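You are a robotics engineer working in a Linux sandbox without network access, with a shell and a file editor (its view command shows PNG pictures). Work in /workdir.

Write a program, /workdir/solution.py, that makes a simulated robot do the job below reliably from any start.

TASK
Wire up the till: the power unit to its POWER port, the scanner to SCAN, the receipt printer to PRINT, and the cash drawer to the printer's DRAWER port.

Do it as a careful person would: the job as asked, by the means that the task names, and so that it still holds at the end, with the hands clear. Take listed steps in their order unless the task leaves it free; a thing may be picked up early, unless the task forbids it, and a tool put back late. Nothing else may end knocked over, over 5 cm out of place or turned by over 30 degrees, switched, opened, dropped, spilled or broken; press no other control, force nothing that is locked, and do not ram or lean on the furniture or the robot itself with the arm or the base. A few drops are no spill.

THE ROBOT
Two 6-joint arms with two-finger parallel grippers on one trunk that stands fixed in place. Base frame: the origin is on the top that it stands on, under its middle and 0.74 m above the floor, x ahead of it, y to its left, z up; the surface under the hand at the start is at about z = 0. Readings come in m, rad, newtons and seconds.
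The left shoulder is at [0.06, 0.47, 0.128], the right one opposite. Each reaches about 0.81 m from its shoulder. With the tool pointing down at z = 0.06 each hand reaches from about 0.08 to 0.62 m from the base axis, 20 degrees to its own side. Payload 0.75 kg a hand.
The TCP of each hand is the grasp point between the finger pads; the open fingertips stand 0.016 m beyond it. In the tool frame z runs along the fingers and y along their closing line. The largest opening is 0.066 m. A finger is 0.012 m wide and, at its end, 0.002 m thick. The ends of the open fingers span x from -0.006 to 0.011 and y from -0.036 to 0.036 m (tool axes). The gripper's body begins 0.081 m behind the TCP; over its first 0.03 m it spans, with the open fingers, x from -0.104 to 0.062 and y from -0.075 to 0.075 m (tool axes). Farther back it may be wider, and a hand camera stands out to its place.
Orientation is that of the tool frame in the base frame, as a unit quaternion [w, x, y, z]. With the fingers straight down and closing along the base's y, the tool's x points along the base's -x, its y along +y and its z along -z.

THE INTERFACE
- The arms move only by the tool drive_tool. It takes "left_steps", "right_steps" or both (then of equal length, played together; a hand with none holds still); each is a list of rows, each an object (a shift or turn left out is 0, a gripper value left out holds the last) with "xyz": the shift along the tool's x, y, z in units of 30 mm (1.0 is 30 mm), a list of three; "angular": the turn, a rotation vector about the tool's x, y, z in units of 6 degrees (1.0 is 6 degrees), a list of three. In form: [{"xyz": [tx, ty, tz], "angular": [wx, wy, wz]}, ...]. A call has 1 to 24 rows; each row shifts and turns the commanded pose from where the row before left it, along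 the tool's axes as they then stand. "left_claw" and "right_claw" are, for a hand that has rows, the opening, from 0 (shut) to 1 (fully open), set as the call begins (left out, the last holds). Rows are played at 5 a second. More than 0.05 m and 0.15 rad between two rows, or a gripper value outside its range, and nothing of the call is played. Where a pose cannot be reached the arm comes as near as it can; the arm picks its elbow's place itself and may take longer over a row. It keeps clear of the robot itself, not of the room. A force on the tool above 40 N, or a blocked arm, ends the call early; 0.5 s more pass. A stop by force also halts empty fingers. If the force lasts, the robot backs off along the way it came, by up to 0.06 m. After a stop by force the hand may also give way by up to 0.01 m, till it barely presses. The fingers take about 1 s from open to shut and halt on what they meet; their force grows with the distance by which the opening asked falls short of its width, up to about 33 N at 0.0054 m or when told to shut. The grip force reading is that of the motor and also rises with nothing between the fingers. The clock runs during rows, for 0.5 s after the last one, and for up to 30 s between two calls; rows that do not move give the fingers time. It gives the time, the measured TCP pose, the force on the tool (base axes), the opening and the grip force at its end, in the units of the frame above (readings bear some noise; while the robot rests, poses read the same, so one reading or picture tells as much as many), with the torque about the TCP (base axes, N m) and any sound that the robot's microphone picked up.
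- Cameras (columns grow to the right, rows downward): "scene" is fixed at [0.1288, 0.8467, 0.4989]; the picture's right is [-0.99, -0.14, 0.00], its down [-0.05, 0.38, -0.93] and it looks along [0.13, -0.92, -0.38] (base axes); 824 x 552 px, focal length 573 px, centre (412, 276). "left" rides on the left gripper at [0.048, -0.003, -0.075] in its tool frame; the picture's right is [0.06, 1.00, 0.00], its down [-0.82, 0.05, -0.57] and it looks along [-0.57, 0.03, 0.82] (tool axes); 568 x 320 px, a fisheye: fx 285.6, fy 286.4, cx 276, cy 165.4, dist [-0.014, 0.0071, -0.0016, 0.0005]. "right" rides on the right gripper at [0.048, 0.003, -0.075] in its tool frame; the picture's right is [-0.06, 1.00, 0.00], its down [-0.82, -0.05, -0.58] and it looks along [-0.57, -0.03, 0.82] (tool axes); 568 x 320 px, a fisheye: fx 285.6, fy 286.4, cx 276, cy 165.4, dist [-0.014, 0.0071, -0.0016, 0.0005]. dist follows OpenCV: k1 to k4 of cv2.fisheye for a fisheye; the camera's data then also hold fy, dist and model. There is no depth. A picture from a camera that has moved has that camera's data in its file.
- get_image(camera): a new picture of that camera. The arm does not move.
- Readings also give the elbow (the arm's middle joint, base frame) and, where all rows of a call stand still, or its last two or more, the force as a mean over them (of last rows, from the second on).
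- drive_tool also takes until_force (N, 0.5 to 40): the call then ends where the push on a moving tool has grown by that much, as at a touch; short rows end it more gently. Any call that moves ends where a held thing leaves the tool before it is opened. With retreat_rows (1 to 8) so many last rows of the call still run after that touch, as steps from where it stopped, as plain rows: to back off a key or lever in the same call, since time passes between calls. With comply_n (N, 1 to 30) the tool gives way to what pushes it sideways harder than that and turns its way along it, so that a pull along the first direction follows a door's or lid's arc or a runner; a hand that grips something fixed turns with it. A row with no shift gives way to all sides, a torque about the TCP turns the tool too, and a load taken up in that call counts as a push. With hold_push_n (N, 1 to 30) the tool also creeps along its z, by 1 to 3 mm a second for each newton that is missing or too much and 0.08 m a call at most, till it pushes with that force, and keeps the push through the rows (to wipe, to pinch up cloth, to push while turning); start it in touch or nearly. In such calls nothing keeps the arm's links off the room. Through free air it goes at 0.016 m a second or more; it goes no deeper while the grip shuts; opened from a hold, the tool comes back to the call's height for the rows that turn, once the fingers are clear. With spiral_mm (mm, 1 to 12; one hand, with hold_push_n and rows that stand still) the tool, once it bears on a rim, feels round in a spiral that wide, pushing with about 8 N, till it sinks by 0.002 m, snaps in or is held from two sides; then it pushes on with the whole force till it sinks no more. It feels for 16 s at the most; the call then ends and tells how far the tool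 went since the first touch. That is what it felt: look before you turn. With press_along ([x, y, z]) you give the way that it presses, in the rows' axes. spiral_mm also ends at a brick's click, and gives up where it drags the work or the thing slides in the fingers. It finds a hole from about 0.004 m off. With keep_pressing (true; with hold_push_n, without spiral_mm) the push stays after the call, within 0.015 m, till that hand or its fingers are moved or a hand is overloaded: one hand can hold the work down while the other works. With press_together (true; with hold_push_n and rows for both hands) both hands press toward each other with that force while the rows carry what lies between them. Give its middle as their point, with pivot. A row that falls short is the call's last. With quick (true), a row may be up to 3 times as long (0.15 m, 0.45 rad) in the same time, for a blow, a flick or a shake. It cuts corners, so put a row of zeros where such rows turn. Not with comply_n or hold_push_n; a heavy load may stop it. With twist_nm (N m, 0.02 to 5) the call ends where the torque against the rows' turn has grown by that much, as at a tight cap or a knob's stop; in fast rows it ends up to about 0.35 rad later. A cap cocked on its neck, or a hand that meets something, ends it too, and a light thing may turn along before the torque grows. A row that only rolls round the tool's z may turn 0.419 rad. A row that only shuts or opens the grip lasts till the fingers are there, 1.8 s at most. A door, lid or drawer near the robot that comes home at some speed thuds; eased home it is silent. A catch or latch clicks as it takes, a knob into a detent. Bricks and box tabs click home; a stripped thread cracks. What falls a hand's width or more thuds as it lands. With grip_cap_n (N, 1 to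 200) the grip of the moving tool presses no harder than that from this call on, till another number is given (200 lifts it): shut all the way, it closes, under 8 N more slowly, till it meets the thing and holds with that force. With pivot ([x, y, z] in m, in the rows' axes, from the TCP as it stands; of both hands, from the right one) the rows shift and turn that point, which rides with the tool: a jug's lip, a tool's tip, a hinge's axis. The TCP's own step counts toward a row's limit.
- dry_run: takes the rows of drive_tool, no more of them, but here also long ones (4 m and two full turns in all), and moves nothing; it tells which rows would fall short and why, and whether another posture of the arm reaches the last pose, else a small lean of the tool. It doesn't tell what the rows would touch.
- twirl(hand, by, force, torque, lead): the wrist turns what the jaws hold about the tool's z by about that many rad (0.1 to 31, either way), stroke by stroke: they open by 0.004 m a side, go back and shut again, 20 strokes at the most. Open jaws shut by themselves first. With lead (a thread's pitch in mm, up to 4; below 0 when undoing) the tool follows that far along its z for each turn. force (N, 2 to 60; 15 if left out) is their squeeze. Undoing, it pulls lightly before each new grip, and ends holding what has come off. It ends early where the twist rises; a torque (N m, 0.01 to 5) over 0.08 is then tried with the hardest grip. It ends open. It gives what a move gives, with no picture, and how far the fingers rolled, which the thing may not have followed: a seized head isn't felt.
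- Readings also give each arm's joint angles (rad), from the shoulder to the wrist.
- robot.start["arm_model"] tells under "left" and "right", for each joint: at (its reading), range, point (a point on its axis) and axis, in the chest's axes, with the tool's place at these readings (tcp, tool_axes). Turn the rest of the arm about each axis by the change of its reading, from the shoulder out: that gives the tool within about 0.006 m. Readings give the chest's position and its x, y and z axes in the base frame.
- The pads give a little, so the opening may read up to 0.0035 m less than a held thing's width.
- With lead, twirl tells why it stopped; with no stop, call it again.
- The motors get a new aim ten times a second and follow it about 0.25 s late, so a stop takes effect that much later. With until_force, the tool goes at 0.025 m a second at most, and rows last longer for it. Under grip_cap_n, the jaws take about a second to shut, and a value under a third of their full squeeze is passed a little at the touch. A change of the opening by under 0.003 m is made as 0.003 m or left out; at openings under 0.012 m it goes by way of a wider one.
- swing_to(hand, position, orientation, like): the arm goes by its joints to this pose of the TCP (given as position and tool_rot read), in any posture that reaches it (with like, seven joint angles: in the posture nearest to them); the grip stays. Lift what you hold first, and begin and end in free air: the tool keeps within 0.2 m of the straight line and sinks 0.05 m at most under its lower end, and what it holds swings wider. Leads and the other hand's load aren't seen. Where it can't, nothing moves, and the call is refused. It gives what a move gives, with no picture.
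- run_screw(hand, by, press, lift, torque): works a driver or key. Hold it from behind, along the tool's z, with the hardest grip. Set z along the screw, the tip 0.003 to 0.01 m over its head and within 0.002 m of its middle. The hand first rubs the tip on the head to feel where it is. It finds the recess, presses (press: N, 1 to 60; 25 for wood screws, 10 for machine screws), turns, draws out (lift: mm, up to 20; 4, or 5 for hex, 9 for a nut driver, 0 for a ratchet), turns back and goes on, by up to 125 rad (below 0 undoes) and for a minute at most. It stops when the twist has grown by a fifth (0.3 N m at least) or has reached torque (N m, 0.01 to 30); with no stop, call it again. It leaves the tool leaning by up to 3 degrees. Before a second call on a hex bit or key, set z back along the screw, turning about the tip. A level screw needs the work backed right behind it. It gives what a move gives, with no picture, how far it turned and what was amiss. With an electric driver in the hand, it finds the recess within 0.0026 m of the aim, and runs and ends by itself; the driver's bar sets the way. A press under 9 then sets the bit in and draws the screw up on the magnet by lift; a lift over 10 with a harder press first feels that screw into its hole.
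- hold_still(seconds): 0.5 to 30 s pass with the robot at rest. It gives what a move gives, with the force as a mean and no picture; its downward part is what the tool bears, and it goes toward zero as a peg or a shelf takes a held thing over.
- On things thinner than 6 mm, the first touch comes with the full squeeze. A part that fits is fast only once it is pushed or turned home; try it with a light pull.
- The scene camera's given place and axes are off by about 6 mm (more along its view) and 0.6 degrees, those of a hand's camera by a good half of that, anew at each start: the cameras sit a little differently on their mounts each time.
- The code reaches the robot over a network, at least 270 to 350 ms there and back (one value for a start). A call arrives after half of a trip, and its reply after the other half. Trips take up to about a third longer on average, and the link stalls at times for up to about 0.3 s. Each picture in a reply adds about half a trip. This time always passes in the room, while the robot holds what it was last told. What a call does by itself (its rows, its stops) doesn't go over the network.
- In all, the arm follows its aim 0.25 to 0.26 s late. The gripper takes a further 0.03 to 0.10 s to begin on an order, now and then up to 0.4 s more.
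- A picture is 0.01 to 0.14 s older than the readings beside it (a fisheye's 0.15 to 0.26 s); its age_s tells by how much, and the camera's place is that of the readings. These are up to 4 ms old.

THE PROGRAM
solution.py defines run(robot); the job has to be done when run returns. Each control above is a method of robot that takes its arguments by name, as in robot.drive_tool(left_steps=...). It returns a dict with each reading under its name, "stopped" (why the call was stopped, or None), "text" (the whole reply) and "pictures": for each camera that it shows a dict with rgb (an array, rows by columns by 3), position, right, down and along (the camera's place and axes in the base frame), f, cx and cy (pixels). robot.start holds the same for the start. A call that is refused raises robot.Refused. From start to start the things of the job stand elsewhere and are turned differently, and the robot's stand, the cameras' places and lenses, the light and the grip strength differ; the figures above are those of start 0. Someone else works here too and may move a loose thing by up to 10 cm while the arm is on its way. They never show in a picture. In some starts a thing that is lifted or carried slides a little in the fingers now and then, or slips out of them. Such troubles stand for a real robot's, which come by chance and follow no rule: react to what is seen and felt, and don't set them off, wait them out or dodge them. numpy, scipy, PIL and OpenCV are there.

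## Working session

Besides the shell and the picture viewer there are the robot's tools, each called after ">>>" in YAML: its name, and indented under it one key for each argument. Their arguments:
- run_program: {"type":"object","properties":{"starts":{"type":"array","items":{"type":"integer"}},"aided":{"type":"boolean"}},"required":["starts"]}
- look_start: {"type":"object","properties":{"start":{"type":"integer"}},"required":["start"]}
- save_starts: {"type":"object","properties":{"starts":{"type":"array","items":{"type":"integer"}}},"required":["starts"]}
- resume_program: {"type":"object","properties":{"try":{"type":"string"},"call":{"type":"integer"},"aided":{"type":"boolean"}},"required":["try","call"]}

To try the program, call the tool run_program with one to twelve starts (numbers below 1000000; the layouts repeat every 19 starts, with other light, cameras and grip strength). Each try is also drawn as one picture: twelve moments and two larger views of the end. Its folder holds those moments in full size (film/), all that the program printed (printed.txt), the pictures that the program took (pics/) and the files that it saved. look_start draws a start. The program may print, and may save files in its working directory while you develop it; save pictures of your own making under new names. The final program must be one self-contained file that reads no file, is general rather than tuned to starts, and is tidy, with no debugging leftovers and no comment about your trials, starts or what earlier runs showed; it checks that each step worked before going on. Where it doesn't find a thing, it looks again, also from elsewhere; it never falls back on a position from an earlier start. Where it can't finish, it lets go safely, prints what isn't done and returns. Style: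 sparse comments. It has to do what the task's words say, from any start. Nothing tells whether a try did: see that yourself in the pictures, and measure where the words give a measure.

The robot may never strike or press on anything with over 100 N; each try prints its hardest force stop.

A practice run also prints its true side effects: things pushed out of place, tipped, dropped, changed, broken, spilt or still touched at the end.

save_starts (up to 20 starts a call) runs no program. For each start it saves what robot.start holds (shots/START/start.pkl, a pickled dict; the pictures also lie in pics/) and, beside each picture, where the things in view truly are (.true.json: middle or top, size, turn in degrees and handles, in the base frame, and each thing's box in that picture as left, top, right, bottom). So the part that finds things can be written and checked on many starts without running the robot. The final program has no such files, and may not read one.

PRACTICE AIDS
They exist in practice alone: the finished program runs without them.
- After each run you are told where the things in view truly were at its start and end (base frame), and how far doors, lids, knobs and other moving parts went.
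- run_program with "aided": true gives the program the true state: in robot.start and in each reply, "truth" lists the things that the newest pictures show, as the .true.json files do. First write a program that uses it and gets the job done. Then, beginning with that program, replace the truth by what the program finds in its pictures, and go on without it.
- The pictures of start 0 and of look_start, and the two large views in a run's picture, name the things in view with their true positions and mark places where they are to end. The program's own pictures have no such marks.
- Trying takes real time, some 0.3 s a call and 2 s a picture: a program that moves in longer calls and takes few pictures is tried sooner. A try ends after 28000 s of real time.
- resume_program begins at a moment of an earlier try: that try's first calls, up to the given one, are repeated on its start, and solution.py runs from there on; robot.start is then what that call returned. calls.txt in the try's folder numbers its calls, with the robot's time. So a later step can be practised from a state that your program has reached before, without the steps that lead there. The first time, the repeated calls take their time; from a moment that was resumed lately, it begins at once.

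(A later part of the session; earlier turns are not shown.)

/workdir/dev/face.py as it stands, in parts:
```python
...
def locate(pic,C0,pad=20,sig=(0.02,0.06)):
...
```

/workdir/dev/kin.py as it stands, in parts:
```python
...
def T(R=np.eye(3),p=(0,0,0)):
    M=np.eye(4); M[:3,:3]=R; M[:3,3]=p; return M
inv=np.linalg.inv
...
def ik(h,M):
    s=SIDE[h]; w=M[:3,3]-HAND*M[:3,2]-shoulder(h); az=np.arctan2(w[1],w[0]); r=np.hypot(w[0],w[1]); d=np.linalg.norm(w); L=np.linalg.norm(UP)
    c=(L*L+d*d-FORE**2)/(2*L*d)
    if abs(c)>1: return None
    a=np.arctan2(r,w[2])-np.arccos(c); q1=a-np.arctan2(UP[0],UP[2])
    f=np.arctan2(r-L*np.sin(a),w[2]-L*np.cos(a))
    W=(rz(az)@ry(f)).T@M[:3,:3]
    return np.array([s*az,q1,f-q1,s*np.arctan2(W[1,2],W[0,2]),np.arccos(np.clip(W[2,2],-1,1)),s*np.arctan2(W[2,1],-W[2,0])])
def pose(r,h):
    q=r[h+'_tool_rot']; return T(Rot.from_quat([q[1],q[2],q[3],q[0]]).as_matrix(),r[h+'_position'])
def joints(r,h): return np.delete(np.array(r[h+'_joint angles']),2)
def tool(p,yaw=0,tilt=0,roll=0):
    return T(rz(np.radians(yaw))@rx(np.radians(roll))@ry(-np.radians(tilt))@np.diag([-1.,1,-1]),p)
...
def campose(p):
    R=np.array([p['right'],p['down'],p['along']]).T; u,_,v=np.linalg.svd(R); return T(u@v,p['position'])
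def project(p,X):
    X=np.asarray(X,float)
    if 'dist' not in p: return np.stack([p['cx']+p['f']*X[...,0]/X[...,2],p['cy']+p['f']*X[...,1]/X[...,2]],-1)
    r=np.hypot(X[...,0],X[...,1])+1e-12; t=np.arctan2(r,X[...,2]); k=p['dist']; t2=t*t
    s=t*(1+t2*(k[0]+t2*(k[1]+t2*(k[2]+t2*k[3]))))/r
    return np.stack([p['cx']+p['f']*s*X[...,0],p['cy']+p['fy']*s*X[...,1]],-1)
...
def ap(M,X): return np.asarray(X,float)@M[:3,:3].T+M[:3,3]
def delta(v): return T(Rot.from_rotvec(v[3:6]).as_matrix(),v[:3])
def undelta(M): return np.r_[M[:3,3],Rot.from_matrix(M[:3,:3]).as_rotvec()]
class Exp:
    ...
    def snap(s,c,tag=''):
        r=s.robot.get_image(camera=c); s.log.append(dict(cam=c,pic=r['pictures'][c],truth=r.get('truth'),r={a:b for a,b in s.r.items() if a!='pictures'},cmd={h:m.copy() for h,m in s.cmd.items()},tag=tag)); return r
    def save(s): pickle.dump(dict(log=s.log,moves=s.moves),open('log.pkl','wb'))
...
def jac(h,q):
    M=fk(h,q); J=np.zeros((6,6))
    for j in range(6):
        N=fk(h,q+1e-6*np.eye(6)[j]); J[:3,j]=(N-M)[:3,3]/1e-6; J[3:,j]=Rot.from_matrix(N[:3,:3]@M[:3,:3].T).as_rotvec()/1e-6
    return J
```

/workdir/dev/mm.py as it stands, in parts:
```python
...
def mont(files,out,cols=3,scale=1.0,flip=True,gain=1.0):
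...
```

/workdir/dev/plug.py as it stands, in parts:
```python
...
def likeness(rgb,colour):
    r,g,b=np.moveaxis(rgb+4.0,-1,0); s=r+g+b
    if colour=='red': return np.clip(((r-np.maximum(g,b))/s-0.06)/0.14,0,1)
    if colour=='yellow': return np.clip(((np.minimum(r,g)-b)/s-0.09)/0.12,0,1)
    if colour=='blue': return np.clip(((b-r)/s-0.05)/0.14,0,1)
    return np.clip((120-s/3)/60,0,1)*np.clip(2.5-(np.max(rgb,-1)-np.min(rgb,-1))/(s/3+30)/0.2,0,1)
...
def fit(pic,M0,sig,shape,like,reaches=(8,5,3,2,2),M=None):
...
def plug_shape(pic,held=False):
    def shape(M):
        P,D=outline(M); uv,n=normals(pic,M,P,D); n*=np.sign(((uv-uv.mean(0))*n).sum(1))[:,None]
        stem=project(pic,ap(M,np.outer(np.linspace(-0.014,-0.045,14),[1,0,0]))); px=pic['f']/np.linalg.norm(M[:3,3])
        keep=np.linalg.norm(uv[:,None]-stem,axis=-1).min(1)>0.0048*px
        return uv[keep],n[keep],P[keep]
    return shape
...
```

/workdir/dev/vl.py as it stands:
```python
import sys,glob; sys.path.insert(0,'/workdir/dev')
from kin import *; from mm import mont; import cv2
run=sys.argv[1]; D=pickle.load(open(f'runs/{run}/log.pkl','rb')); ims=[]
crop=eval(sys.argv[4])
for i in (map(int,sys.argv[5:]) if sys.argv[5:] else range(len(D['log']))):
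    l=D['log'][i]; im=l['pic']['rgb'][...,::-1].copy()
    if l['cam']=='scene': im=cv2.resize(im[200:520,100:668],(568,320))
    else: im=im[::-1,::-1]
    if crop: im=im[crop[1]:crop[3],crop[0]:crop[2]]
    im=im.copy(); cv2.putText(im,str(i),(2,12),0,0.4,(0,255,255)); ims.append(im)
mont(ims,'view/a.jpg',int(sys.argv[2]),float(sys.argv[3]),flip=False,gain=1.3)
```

View /workdir/view/a.jpg

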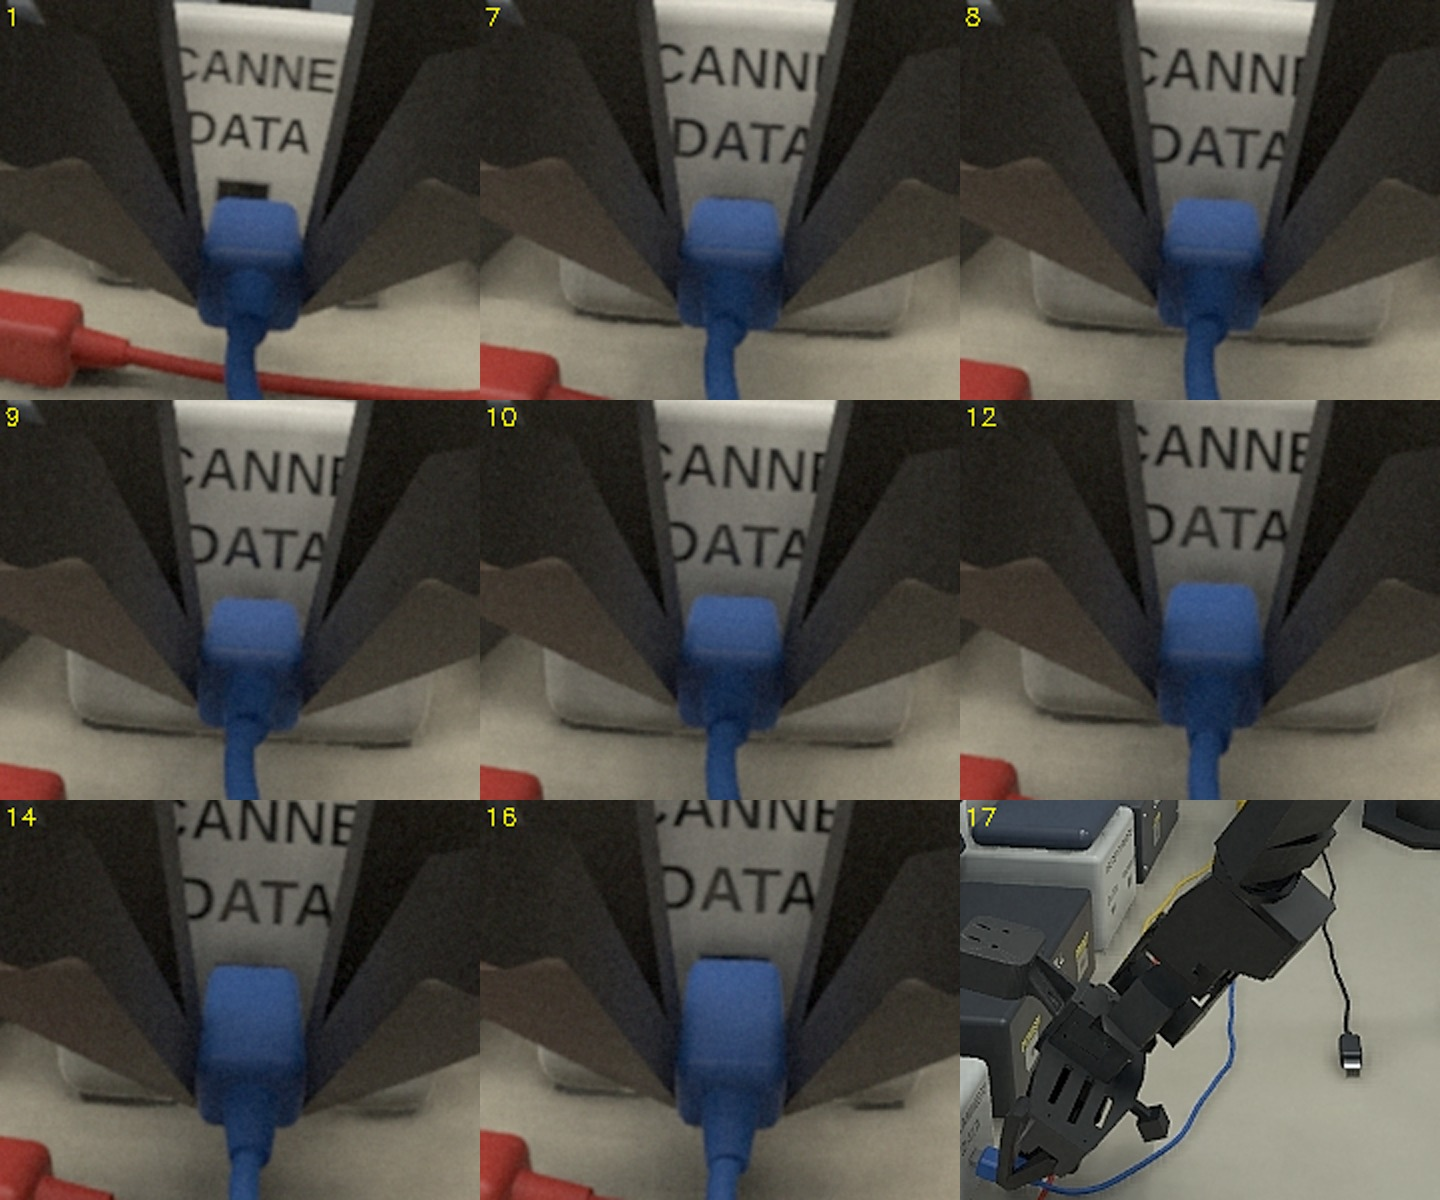

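```bash
cd /workdir; cat > dev/k2.py <<'E'
import sys; sys.path.insert(0,'/workdir/dev')
from kin import *
np.set_printoptions(suppress=True,precision=2,linewidth=190)
D=pickle.load(open(f'runs/{sys.argv[1]}/log.pkl','rb'))
for m in D['moves']:
    h=m['h']; r=m['r']; q=joints(r,h); qc=ik(h,m['cmd']); J=jac(h,q); W=np.r_[r[h+'_ft_force'],r[h+'_moment']]
    tau=-J.T@W; dq=qc-q
    print((1000*dq).round().astype(int),tau,W,(1000*(m['cmd']-pose(r,h))[:3,3]).round(1))
print(q); print(J)
print(m['r']['text'])
E
python3 dev/k2.py 006_start0
```

```text
[ 0  4  3  1  9 -5] [ 0.07 -0.07  0.01 -0.03 -0.02 -0.05] [ 0.2  -0.1  -0.4  -0.01 -0.05  0.06] [-0.7  2.7 -1.9]
[ -2  10 -10  -1   7  -4] [ 0.07 -0.2  -1.1  -0.27 -0.26 -0.02] [-2.4   1.9   0.2   0.02 -0.02  0.04] [ 2.6 -0.6 -0.1]
[  0  10 -10  -2   7  -4] [ 0.33 -0.44 -1.83 -0.38 -0.52 -0.01] [-3.2   3.4  -0.2   0.03 -0.06  0.04] [ 2.5 -0.9 -0.6]
[ -2   9 -11  -5   8  -7] [-0.15  0.35 -0.59 -0.22 -0.19 -0.06] [-2.9   1.3   1.8  -0.01  0.01  0.07] [ 3.  -0.5  0.2]
[ -4   9 -10  -4   6  -6] [ 0.24 -0.44 -1.36 -0.3  -0.34 -0.02] [-2.2   2.3  -0.5   0.02 -0.02  0.04] [ 3.2  0.  -0.1]
[ -3  10 -13  -5   7 -10] [ 0.24  0.01 -1.3  -0.4  -0.44 -0.11] [-3.3   2.7   1.1  -0.02  0.02  0.13] [ 4.  -1.   0.8]
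[ -7  12 -11  -6   5  -4] [-0.04  0.02 -2.1  -0.51 -0.53 -0.06] [-6.    3.8   1.6  -0.01 -0.06  0.07] [ 4.2 -0.2  0.3]
[-13  14 -15 -10   3  -4] [-0.33  0.68 -3.29 -0.77 -0.96 -0.05] [-11.4    6.5    4.9    0.02  -0.12   0.08] [6.7 0.5 0.2]
[-18  16 -21 -13   2  -5] [-0.91  0.96 -3.88 -0.97 -0.99 -0.07] [-15.1    6.7    6.5    0.09  -0.15   0.16] [9.1 0.3 1. ]
[-27  18 -27 -20  -2  -5] [-1.33  1.53 -4.96 -1.2  -1.41 -0.02] [-20.3    8.6    9.8    0.26  -0.17   0.23] [12.6  0.6  2.4]
[-36  18 -33 -25  -3  -4] [-2.2   1.47 -6.19 -1.6  -1.41 -0.04] [-25.6    8.8   11.     0.39  -0.14   0.36] [16.   0.8  4.6]
[-41  16 -39 -31  -2  -7] [-2.45  0.68 -7.66 -1.96 -1.33 -0.07] [-28.2    9.9    9.4    0.28  -0.07   0.31] [19.3  0.7  6.8]
[-44  14 -46 -30   2 -10] [-2.92  0.2  -8.29 -2.22 -1.03 -0.16] [-29.9    9.3    8.3    0.19   0.     0.34] [22.1  0.8  9.4]
[-50  13 -51 -37  -1 -12] [-3.15  0.19 -9.95 -2.57 -1.36 -0.13] [-34.7   11.8   10.     0.19   0.08   0.31] [24.9  0.8 11.5]
[ 1  2  0 -3  2  5] [ 0.02  0.56  0.26 -0.11  0.1  -0.14] [-0.5   0.4   1.5  -0.23  0.11  0.  ] [0. 0. 0.]
[ 0.85  0.05  2.4  -1.15  0.52  1.8 ]
[[-0.2  -0.06 -0.26 -0.08  0.04  0.  ]
 [-0.29  0.07  0.3   0.03  0.19  0.  ]
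 [ 0.   -0.34 -0.27 -0.06  0.03  0.  ]
 [ 0.    0.75  0.75 -0.42  0.77 -0.6 ]
 [ 0.    0.66  0.66  0.48 -0.27  0.  ]
 [-1.    0.    0.    0.77  0.58  0.8 ]]
time: 67.9
left_position: [0.3538, 0.2702, 0.0318]
left_tool_rot: [0.316, 0.018, 0.949, 0.006]
left_ft_force: [-0.5, 0.4, 1.5]
left_moment: [-0.23, 0.11, 0.0]
left_finger_gap: 0.0161
left_finger_force: 33.2
left_joint angles: [0.853, 0.052, 0.0, 2.405, -1.152, 0.515, 1.801]
left_elbow: [0.1101, 0.413, 0.424]
right_position: [0.3004, -0.3, 0.2486]
right_tool_rot: [-0.001, 0.003, 1.0, 0.004]
right_ft_force: [0.4, 1.1, 0.7]
right_moment: [-0.03, 0.02, -0.03]
right_finger_gap: 0.0661
right_finger_force: 0.1
right_joint angles: [0.609, -0.216, 0.0, 1.738, 0.009, 1.616, 0.616]
right_elbow: [0.0549, -0.4739, 0.4341]
left joints allow a turn about the tool's z of: [4.887, -1.222]
chest position: [0.0002, -0.0, 0.128]
chest axes: [[1.0, -0.0001, 0.0], [0.0001, 1.0, 0.0], [0.0, 0.0, 1.0]]
stops so far: 1, the hardest at 41 N
stopped in row 2 (left hand): the force on the tool passed its limit at 41 N (the readings are from after the stop); the commanded pose is now the measured one
```

```bash
cd /workdir; cat > solution.py <<'E'
import sys; sys.path.insert(0,'/workdir/dev')
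from plug import *
np.set_printoptions(suppress=True,precision=1,linewidth=170)
K=np.array([65,250,200,70,100,50.])
def run(robot):
    robot.start=robot.hold_still(seconds=0.5)
    E=Exp(robot); h='left'; E.cmd[h]=tool([0.32,0.27,0.04],0,40); row=T(p=(0.379,0.0745,0.03))
    r=E.snap(h); pic=r['pictures'][h]
    Mp=inv(campose(pic))@T(np.eye(3),(0.3322,0.265,0.031)); tip=T(p=(0.025,-0.195*0,0)); port=T(p=(0,0.195,0))
    def see():
        nonlocal Mp
        r=E.snap(h); pic=r['pictures'][h]; C0=inv(row)@campose(pic)
        M1,cov,info=fit(pic,Mp,[0.002,0.002,0.002,0.02,0.02,0.02],plug_shape(pic),lambda x:likeness(x,'blue'),(6,4,3,2,2))
        if len(E.log)<3: Mp=M1
        C,cov,ms,n=locate(pic,C0,12,sig=(0.01,0.03))
        P=inv(port)@C@M1@tip
        t=[t for t in r['truth'] if t['name']=='blue plug'][0]
        print('tip',1000*P[:3,3],np.degrees(undelta(P)[3:]),len(ms),t['centre'],t['yaw'],t['tilt'],'F',E.r[h+'_ft_force'],1000*np.array(E.r[h+'_position']))
        return P,(row@port@P)[:3,3]
    for i,x in enumerate((-0.018,-0.014,-0.010,-0.006,-0.003,0.0)):
        P,w=see(); G=E.cmd[h].copy()
        if i==0:
            R=P[:3,:3].T; G[:3,:3]=R@G[:3,:3]; G[:3,3]=w+R@(G[:3,3]-w)
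        G[:3,3]+=np.array([x,0,0])-P[:3,3]
        E.go(h,G,wait=1,quiet=True)
    see(); E.go(h,T(p=(0.004,0,0))@E.cmd[h],wait=1,quiet=True)
    G=E.cmd[h].copy()
    for i,F in enumerate((4,8,12,16,20,24,28,32)):
        see(); q=ik(h,T(p=(0.0005*(i+1),0,0))@G); J=jac(h,q); arm=G[:3,:3]@[0,0,0.018]
        r=E.go(h,fk(h,q+J.T@np.r_[F,0,0,np.cross(arm,[F,0,0])]/K),wait=1,quiet=True)
        x=[l for l in r['text'].split('\n') if not l.startswith(('left','right','chest','time','hardest','stops'))]
        if x: print(x,r.keys())
    see(); E.go(h,T(p=(0.003,0,0))@G,wait=1,quiet=True); see()
    E.go(h,E.cmd[h],wait=3,quiet=True,left_claw=0.4); see()
    E.go(h,tool([0.33,0.27,0.08],0,20),quiet=True); E.snap(h); E.snap('scene')
    E.save()
E
```

```text
(no output)
```

>>> resume_program:
  try: "005_start0"
  call: 33
  aided: true

```text
start 0: the program ran to its end; ended at 76 s after 40 calls; force stops 0; side effects: none; picture: runs/007_start0/film.png
truly, at the start (base frame, m): red lead middle [0.338, 0.09, 0.003]; red plug middle [0.338, 0.315, 0.008], turned 0.0 degrees; red plug middle [0.332, -0.134, 0.008], turned 176.0 degrees; yellow lead middle [0.334, -0.257, 0.003]; yellow plug middle [0.35, -0.033, 0.008], turned 3.0 degrees; yellow plug middle [0.309, -0.481, 0.008], turned 175.0 degrees; blue lead middle [0.259, -0.041, 0.003]; blue plug middle [0.224, 0.18, 0.008], turned 9.0 degrees; blue plug middle [0.295, -0.262, 0.008], turned -171.0 degrees; black lead middle [0.178, -0.15, 0.003]; black plug middle [0.15, 0.072, 0.008], turned 7.0 degrees; black plug middle [0.206, -0.372, 0.008], turned -173.0 degrees
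truly, at the end (base frame, m): red lead middle [0.338, 0.09, 0.003]; red plug middle [0.338, 0.315, 0.008], turned 0.0 degrees; red plug middle [0.332, -0.134, 0.008], turned 176.0 degrees; yellow lead middle [0.334, -0.257, 0.003]; yellow plug middle [0.35, -0.033, 0.008], turned 3.0 degrees; yellow plug middle [0.309, -0.481, 0.008], turned 175.0 degrees; blue lead middle [0.268, 0.108, 0.009]; blue plug middle [0.367, 0.27, 0.032], turned -90.0 degrees; blue plug middle [0.265, -0.111, 0.008], turned -174.0 degrees; black lead middle [0.178, -0.15, 0.003]; black plug middle [0.15, 0.072, 0.008], turned 7.0 degrees; black plug middle [0.206, -0.372, 0.008], turned -173.0 degrees; front fence middle [0.338, 0.594, 0.029], turned 0.0 degrees; lane divider middle [0.368, 0.642, 0.038], turned -90.0 degrees; fittings block middle [0.338, 0.642, 0.01], turned -90.0 degrees; lane divider middle [0.368, 0.69, 0.038], turned -90.0 degrees
tip [-22.1  -4.    0.8] [-1.  -0.5  1.1] 23 [0.334, 0.265, 0.033] -89.0 91 F [0.0, -1.3, 3.0] [320.8 266.3  43.9]
tip [-17.6   0.4  -0.6] [-0.1 -0.6  0.1] 17 [0.338, 0.27, 0.031] -90.0 90 F [0.4, -0.3, 0.3] [325.4 271.2  42.5]
tip [-16.6   2.   -1.3] [ 0.1 -0.3  0.1] 14 [0.339, 0.272, 0.031] -90.0 90 F [-1.7, 0.9, 0.8] [326.3 273.   41.9]
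tip [-11.3   1.8  -1.3] [ 0.3 -0.5  0.1] 13 [0.345, 0.272, 0.031] -90.0 90 F [-2.6, 2.1, 0.3] [332.  272.8  41.7]
tip [-6.6 -0.7 -0.7] [ 0.3 -1.1 -0. ] 11 [0.349, 0.269, 0.031] -90.0 90 F [-2.7, 2.5, -1.0] [336.5 270.2  42.7]
tip [-3.2 -0.  -0.5] [ 0.3  0.6 -0. ] 11 [0.353, 0.27, 0.032] -90.0 90 F [-2.7, 2.8, -0.3] [339.8 270.8  43.3]
tip [ 1.   0.9 -0.6] [0.5 1.  0.2] 11 [0.356, 0.271, 0.032] -90.0 90 F [-3.0, 2.5, 0.7] [343.5 271.8  43.3]
tip [ 3.4  0.3 -0.4] [0.4 1.7 0. ] 14 [0.359, 0.27, 0.032] -90.0 90 F [-6.3, 3.3, 1.3] [346.2 271.3  43.6]
tip [ 4.1  0.1 -0.2] [0.2 1.4 0. ] 13 [0.36, 0.27, 0.032] -90.0 90 F [-7.5, 1.9, 1.0] [347.2 270.9  43.7]
tip [ 5.   0.1 -0.3] [0.1 1.2 0.1] 13 [0.361, 0.27, 0.032] -90.0 90 F [-12.3, 2.8, 0.3] [347.9 270.9  43.4]
tip [ 6.1  0.2 -0.3] [0.  1.5 0. ] 14 [0.362, 0.27, 0.032] -90.0 90 F [-14.8, 2.3, -1.7] [349.2 270.9  43.7]
tip [ 6.5  0.3 -0.3] [0.  1.8 0.4] 14 [0.362, 0.27, 0.032] -90.0 89 F [-17.4, 1.7, -2.5] [349.7 270.8  43.8]
tip [ 9.5  0.2 -0.2] [-0.1  1.5 -0.3] 18 [0.366, 0.27, 0.032] -90.0 89 F [-15.0, -1.7, -3.6] [352.7 271.5  43.9]
tip [11.3  0.3 -0.4] [-0.4  1.8  0.2] 18 [0.367, 0.27, 0.032] -90.0 89 F [-24.9, -0.4, -1.1] [354.3 271.4  44.2]
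tip [11.4  0.4 -0.5] [-0.5  1.8  0.3] 18 [0.367, 0.27, 0.032] -90.0 89 F [-31.9, -0.9, 1.7] [354.3 271.4  44.2]
tip [11.2  0.4 -0.4] [-0.3  1.8  0.3] 18 [0.367, 0.27, 0.032] -90.0 89 F [-36.9, 1.9, 1.6] [354.4 271.4  44.1]
tip [11.2  0.3 -0.4] [-0.5  1.6  0.3] 18 [0.367, 0.27, 0.032] -90.0 89 F [3.4, -0.7, -3.7] [354.4 271.3  44. ]
tip [11.6  0.3 -0.4] [-0.4  0.8  0.1] 17 [0.367, 0.27, 0.032] -90.0 89 F [1.2, 0.1, -0.6] [353.6 270.7  43.7]
```

```bash
cd /workdir; ls shots/3 shots/3/pics; python3 - <<'E'
import json;print(json.dumps(json.load(open('/workdir/shots/3/pics/000_left.true.json')))[:900])
E
cat > dev/c1.py <<'E'
import sys,json; sys.path.insert(0,'/workdir/dev')
from kin import *
from scipy.optimize import least_squares
np.set_printoptions(suppress=True,precision=1,linewidth=190)
for s in range(19):
    d=pickle.load(open(f'shots/{s}/start.pkl','rb')); out=f'{s:2d}'
    for h in ('left','right'):
        pic=d['pictures'][h]; C=campose(pic); tr=json.load(open(f'shots/{s}/pics/000_{h}.true.json'))
        tr=tr['things'] if isinstance(tr,dict) else tr
        X=[];U=[]
        for t in tr:
            if 'plug' in t['name'] and t.get('box'):
                b=t['box']
                if b[0]>1 and b[1]>1 and b[2]<566 and b[3]<318: X.append(t['centre']);U.append([(b[0]+b[2])/2,(b[1]+b[3])/2])
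        if len(X)<2: out+=f' | {h} {len(X)}'; continue
        X=np.array(X);U=np.array(U)
        f=lambda v:(project(pic,ap(inv(C@delta(np.r_[0,0,0,v])),X))-U).ravel()
        r=least_squares(f,np.zeros(3),loss='soft_l1')
        out+=f' | {h} n={len(X)} rot {np.degrees(r.x)} res {np.abs(r.fun).max():.1f} tcp {np.round(d[h+"_position"],2).tolist()}'
    print(out)
E
python3 dev/c1.py
```

```text
shots/3:
pics
start.pkl

shots/3/pics:
000_left.json
000_left.png
000_left.true.json
000_right.json
000_right.png
000_right.true.json
000_scene.json
000_scene.png
000_scene.true.json
{"time_s": 0.0, "things": [{"name": "red lead", "centre": [0.236, 0.061, 0.003], "corners": [[0.218, -0.139, 0.008], [0.218, -0.139, 0.008], [0.253, 0.261, 0.008], [0.253, 0.261, 0.008]], "top_z": 0.008, "box": [96, 2, 367, 44]}, {"name": "red plug", "centre": [0.255, 0.284, 0.008], "size": [0.017, 0.015, 0.05], "yaw": -5.0, "tilt": 90, "foot_top_z": [0.0, 0.015], "box": [366, 23, 399, 40]}, {"name": "red plug", "centre": [0.216, -0.163, 0.008], "size": [0.017, 0.015, 0.05], "yaw": 175.0, "tilt": 90, "foot_top_z": [0.0, 0.015], "box": [74, 10, 103, 31]}, {"name": "yellow lead", "centre": [0.154, -0.087, 0.003], "corners": [[0.146, -0.287, 0.008], [0.146, -0.287, 0.008], [0.162, 0.114, 0.008], [0.162, 0.114, 0.008]], "top_z": 0.008, "box": [27, -54, 264, 15]}, {"name": "yellow plug", "centre": [0.163, 0.139, 0.008], "size": [0.017, 0.015, 0.054], "yaw": -2.0, "tilt": 90, "foot_top_z": [0.
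 0 | left n=4 rot [-0.5  1.3 -2.1] res 0.8 tcp [0.26, 0.12, 0.34] | right n=6 rot [-0.5 -0.2  1.9] res 0.8 tcp [0.27, -0.11, 0.34]
 1 | left n=4 rot [0.1 1.6 3.3] res 3.1 tcp [0.26, 0.14, 0.34] | right n=6 rot [ 1.7 -1.4 -1. ] res 1.8 tcp [0.26, -0.12, 0.34]
 2 | left n=6 rot [-0.1 -1.1 -2.7] res 2.1 tcp [0.27, 0.11, 0.34] | right n=8 rot [ 3.4 -0.2  2.4] res 5.4 tcp [0.26, -0.13, 0.34]
 3 | left n=2 rot [ 1.  -1.   2.8] res 1.7 tcp [0.26, 0.12, 0.34] | right n=3 rot [ 3.6  4.  -1.4] res 4.4 tcp [0.26, -0.13, 0.34]
 4 | left n=3 rot [ 0.5  2.6 -2. ] res 0.8 tcp [0.3, 0.47, 0.33] | right n=6 rot [ 1.5  2.7 -2. ] res 3.9 tcp [0.29, -0.21, 0.34]
 5 | left n=4 rot [ 0.5 -0.1 -4.4] res 1.8 tcp [0.26, 0.12, 0.34] | right 1
 6 | left n=3 rot [-2.8 -0.3 -1.8] res 1.0 tcp [0.27, 0.1, 0.34] | right n=4 rot [-0.1  0.5 -3. ] res 1.7 tcp [0.26, -0.12, 0.34]
 7 | left n=4 rot [-2.1  1.9 -0.1] res 1.4 tcp [0.27, 0.11, 0.34] | right n=7 rot [1.4 3.9 0.4] res 1.9 tcp [0.27, -0.11, 0.34]
 8 | left n=5 rot [ 0.8 -0.8 -0.2] res 1.0 tcp [0.25, 0.14, 0.34] | right n=4 rot [ 0.8  2.2 -0.6] res 0.4 tcp [0.3, -0.47, 0.32]
 9 | left n=4 rot [-1.  -0.4 -2.9] res 1.8 tcp [0.27, 0.12, 0.34] | right n=5 rot [-0.9  0.8 -0.4] res 0.5 tcp [0.27, -0.1, 0.34]
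10 | left n=4 rot [2.  0.4 3.7] res 1.1 tcp [0.31, 0.18, 0.34] | right 1
11 | left n=6 rot [1.4 2.  0.7] res 2.9 tcp [0.26, 0.13, 0.34] | right n=6 rot [-1.  -0.2  1.3] res 1.1 tcp [0.27, -0.11, 0.34]
12 | left n=6 rot [ 1.1 -0.4  2.2] res 2.7 tcp [0.26, 0.13, 0.34] | right n=5 rot [-1.  -0.2 -2.6] res 2.4 tcp [0.26, -0.12, 0.34]
13 | left n=7 rot [-0.5  0.4 -2.3] res 4.7 tcp [0.27, 0.11, 0.34] | right n=7 rot [-1.7  0.9 -0.1] res 2.5 tcp [0.27, -0.09, 0.34]
14 | left n=4 rot [-1.2  1.2 -1.5] res 0.3 tcp [0.27, 0.1, 0.34] | right n=6 rot [ 1.   0.3 -0.7] res 1.4 tcp [0.26, -0.12, 0.34]
15 | left n=7 rot [ 0.6 -3.3  6.7] res 2.3 tcp [0.27, 0.11, 0.34] | right n=8 rot [ 2.7  1.8 -1.1] res 1.6 tcp [0.27, -0.09, 0.34]
16 | left n=5 rot [-1.1  0.2  0.2] res 1.6 tcp [0.28, 0.09, 0.34] | right n=5 rot [-1.   3.8 -2.6] res 1.9 tcp [0.27, -0.11, 0.34]
17 | left n=5 rot [-0.2  0.1  1.3] res 1.4 tcp [0.26, 0.13, 0.34] | right n=4 rot [-1.3  2.2  0.8] res 2.8 tcp [0.26, -0.13, 0.34]
18 | left n=7 rot [ 0.8  1.2 -2.4] res 3.6 tcp [0.26, 0.12, 0.34] | right n=8 rot [0.  3.  0.8] res 1.6 tcp [0.26, -0.12, 0.34]
```

```bash
cd /workdir; cat runs/004_start18/solution.py; python3 dev/vl.py 004_start18 3 0.9 None; cat dev/ba.py | head -90
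```

```text
import sys; sys.path.insert(0,'/workdir/dev')
from kin import *
def run(robot):
    E=Exp(robot); X=0.385
    E.go('right',tool([0.30,-0.3,0.2],0,0))
    E.go('left',tool([0.28,0.3,0.2],0,20))
    for h,ys in (('left',(0.37,0.27,0.14,0.07,0.0)),('right',(-0.36,-0.17,-0.05,0.02))):
        for i,y in enumerate(ys):
            for dx,z,yaw,tilt in ((0.14,0.07,0,35),(0.04,0.05,0,40),(0.08,0.06,15*(-1)**i,40)):
                E.go(h,tool([X-dx,y,z],yaw,tilt),wait=1); E.snap(h,'face')
        y=0.1 if h=='left' else -0.17
        for d in [(0,0,0),(0,2,0),(0,4,0),(0,8,0),(0,12,0),(0,10,0),(0,8,0),(0,4,0),(0,0,0),(0,0,2),(0,0,6),(0,0,4),(0,0,0),(4,0,0),(8,0,0),(4,0,0)]:
            E.go(h,tool(np.array([X-0.06,y,0.05])+np.array(d)/1000,0,40),wait=1); E.snap(h,'hyst')
        E.go(h,tool([0.28,0.3*-SIDE[h],0.2],0,0))
    E.go('right',tool([0.25,-0.12,0.16],90,45))
    for yaw in (0,-45,-90):
        E.go('left',tool([0.25,0.05,0.08],yaw,0)); E.snap('right','hand'); E.snap('scene','hand')
    E.go('left',tool([0.25,0.05,0.08],-90,0),left_claw=0.26,wait=4); E.snap('right','hand'); E.snap('left','hand')
    E.save()
import sys,time,copy; sys.path.insert(0,'/workdir/dev')
import face
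from face import *; from mm import mont
from scipy.optimize import least_squares
from scipy.sparse import lil_matrix
np.set_printoptions(suppress=True,precision=2,linewidth=160)
V=[]
for run,row in (('004_start0',(0.385,0.075,0.03)),('004_start18',(0.385,0.035,0.03))):
    D=pickle.load(open(f'runs/{run}/log.pkl','rb'))
    for l in D['log']:
        if l['tag']=='face': V.append(dict(pic=l['pic'],C0=inv(T(p=row))@campose(l['pic']),l=l,run=run))
names=list(PORTS)
def owner(name,y,z):
    P=PORTS[name]
    for k,w in enumerate(P['words']):
        if abs(z-w[2])<1e-6: return k
    return -1
for rnd in range(4):
    face.DRAWN.clear(); G=[]
    for v in V:
        if 'C' in v:
            ms=[]
            for nm in PORTS:
                s,m=match(v['pic'],v['C'],nm,7)
                if s>1.5: ms+=m
            if len(ms)<6: continue
            v['ms']=ms
        else:
            r=locate(v['pic'],v['C0'],25)
            if r is None: continue
            v['C'],_,v['ms'],_=r
        G.append(v)
    NP=len(names)*9+2
    for v in G:
        v['X'],v['ray'],v['W']=(np.array([m[i] for m in v['ms']]) for i in range(3))
        A=np.zeros((len(v['ms']),3,NP))
        for i,m in enumerate(v['ms']):
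            b=names.index(m[3])*9; y,z=m[5]; A[i,:,b:b+3]=np.eye(3); k=owner(m[3],y,z)
            if k>=0:
                w=PORTS[m[3]]['words'][k]; A[i,1,b+3+3*k]=1; A[i,2,b+4+3*k]=1; A[i,1,b+5+3*k]=(y-w[1])/w[3]
            elif abs(z)>1:
                A[i,1,-2]=np.sign(y)/2; A[i,2,-1]=np.sign(z)/2
        v['A']=A/1000
    def f(x):
        m=x[:NP]; out=[]
        for i,v in enumerate(G):
            C=v['C']@delta(x[NP+6*i:NP+6*i+6]*[.001,.001,.001,.01,.01,.01])
            out+= [plane_res(C,v['X']+v['A']@m,v['ray'],v['W']).ravel(), undelta(inv(v['C0'])@C)/np.repeat([0.015,0.05],3)]
        cur=np.array([[PORTS[n]['x'],PORTS[n]['y'],PORTS[n].get('z',0)] for n in names])+m[:-2].reshape(-1,9)[:,:3]
        out+=[m/5,cur[:,0]/1.0,cur[:,2]/0.5,cur[3]*100,[(cur[2,1]-cur[4,1]-SP)*100]]
        return np.concatenate(out)
    SP=float(sys.argv[1])
    x0=np.zeros(NP+6*len(G)); S=lil_matrix((len(f(x0)),len(x0))); S[:,:NP]=1; k=0
    for i,v in enumerate(G): n=2*len(v['ms'])+6; S[k:k+n,NP+6*i:NP+6*i+6]=1; k+=n
    x=x0
    for it in range(4):
        r=f(x); w=np.ones(len(r)); w[:k]=1/np.sqrt(1+(r[:k]/(2.5 if rnd or it>1 else 10))**2)
        J=np.zeros((len(r),len(x)))
        for j in range(NP): e=np.zeros(len(x)); e[j]=1e-4; J[:,j]=(f(x+e)-r)/1e-4
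        Sd=S.toarray()>0
        for j in range(6):
            e=np.zeros(len(x)); e[NP+j::6]=1e-4; J[:,NP+j::6]=((f(x+e)-r)/1e-4)[:,None]*Sd[:,NP+j::6]
        x=x-np.linalg.lstsq(J*w[:,None],r*w,rcond=None)[0]
    print(len(G),'median',np.median(abs(f(x))))
    for i,v in enumerate(G): v['C']=v['C']@delta(x[NP+6*i:NP+6*i+6]*[.001,.001,.001,.01,.01,.01])
    for n,m in zip(names,x[:NP-2].reshape(-1,9)):
        P=PORTS[n]; P['x']+=m[0]; P['y']+=m[1]; P['z']=P.get('z',0)+m[2]
        for k,w in enumerate(P['words']): w[1]+=m[3+3*k]; w[2]+=m[4+3*k]; w[3]+=m[5+3*k]
    PLATE[0]+=x[NP-2]; PLATE[1]+=x[NP-1]
for n,P in PORTS.items(): print(n,np.array([P['x'],P['y'],P['z']]),[(w[0],*np.round(w[1:],2).tolist()) for w in P['words']])
print(PLATE)
pickle.dump((PORTS,PLATE,G),open('dev/ba.pkl','wb'))
ims=[]
for n,P in PORTS.items():
    acc=[]
    for v in G:
        d=np.linalg.norm(v['C'][:3,3]-[0,P['y']/1000,0]); k=sum(m[3]==n for m in v['ms'])
        if d<0.2 and k>=len(draw(P)[1])*0.6:
            R=rectify(v['pic'],v['C'],P); acc.append(R)
    M=np.median(acc,0); t=draw(P)[0]; M=np.clip((M-np.percentile(M,2))/(np.percentile(M,99.5)-np.percentile(M,2)),0,1)
    im=(255*np.dstack([M]*3)).astype('u1'); im=cv2.resize(im,None,fx=3,fy=3,interpolation=cv2.INTER_CUBIC)
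    e=cv2.Canny((cv2.resize(t,None,fx=3,fy=3)>0.5).astype('u1')*255,50,100); im[e>0]=(0,0,255)
    ims.append(im[:,:570] if n not in('PRINTER','LOCK') else im[:,180:750])
mont(ims,'view/a.jpg',3,1,flip=False)
```

View /workdir/view/a.jpg

```text
read_image /workdir/view/a.jpg failed: ret.returncode=1, ret.stderr=b'convert: the picture is 1533x6624 pixels; each side may be at most 4096\n'
```

```bash
cd /workdir; python3 dev/vl.py 004_start18 3 0.85 None 0 1 3 6 9 10 31 34 37
```

```text
(no output)
```

View /workdir/view/a.jpg

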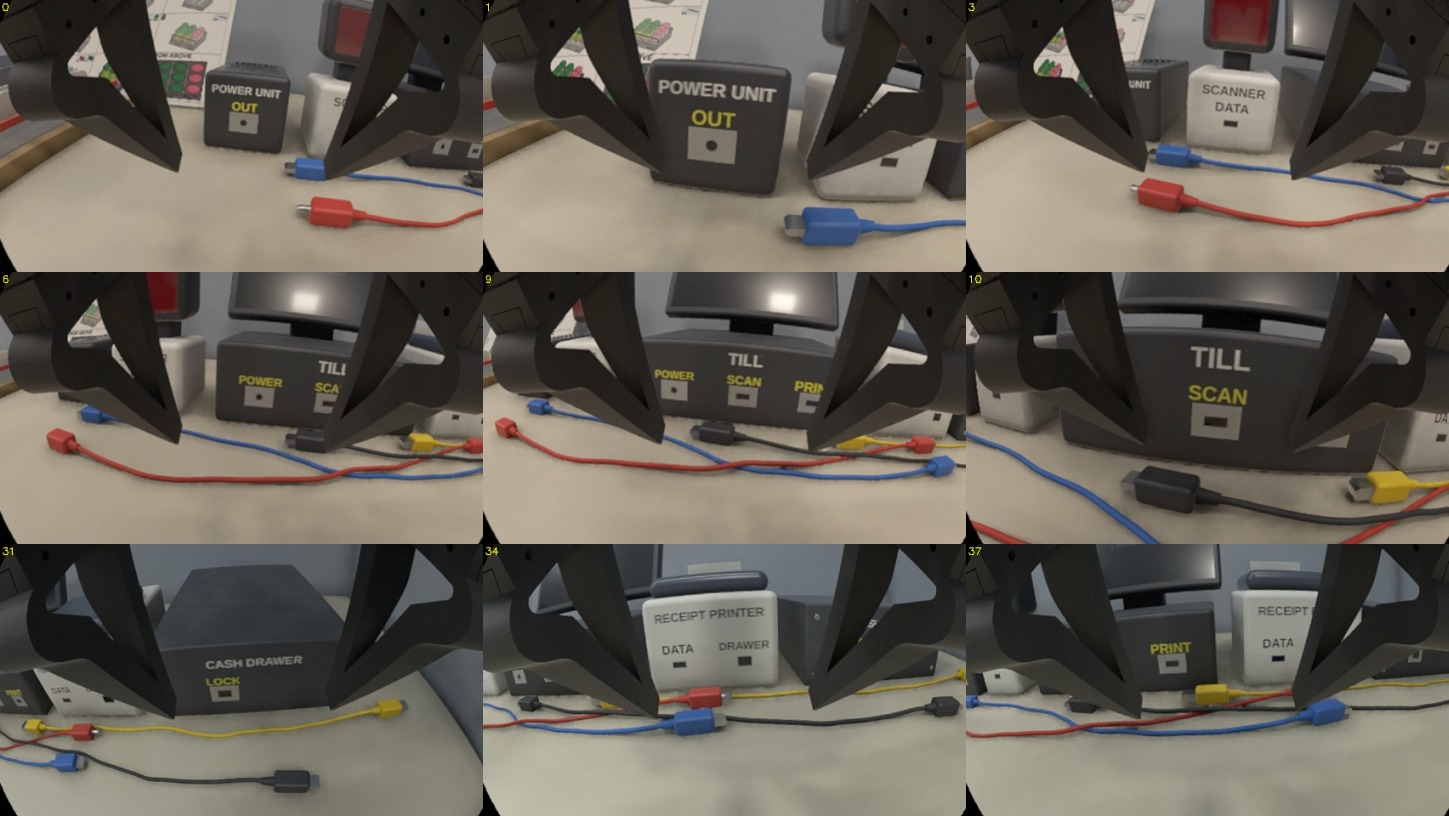

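```bash
cd /workdir; cat > dev/h1.py <<'E'
import sys; sys.path.insert(0,'/workdir/dev')
from kin import *; import cv2; from mm import mont
ims=[]
for run in ('004_start0',):
    D=pickle.load(open(f'runs/{run}/log.pkl','rb'))
    for l in D['log']:
        if l['tag']=='hand' and l['cam']=='right':
            pic=l['pic']; M=pose(l['r'],'left'); C=campose(pic); A=inv(M)@C
            ax=0 if abs(A[0,3])>abs(A[1,3]) else 1
            u,z=np.meshgrid(np.arange(-130,130,0.5),np.arange(-200,40,0.5)); X=np.zeros(u.shape+(3,)); X[...,1-ax]=u/1000; X[...,2]=z/1000
            uv=project(pic,ap(inv(A),X)).astype('f4'); im=cv2.remap(pic['rgb'][...,::-1],uv[...,0],uv[...,1],cv2.INTER_CUBIC); im=(255*(im/255.)**0.55).astype('u1')
            for k in range(-120,130,20): im[::4,(k+130)*2]=(0,255,255) if k else (0,0,255)
            for k in range(-200,40,20): im[(k+200)*2,::4]=(0,255,255) if k else (0,0,255)
            print(np.round(A[:3,3],3),ax); ims.append(im)
mont(ims,'view/a.jpg',2,1.3,flip=False)
E
python3 dev/h1.py
```

```text
[ 0.005 -0.261 -0.106] 1
[-0.177 -0.189 -0.106] 1
[-0.258 -0.007 -0.107] 0
[-0.258 -0.008 -0.107] 0
```

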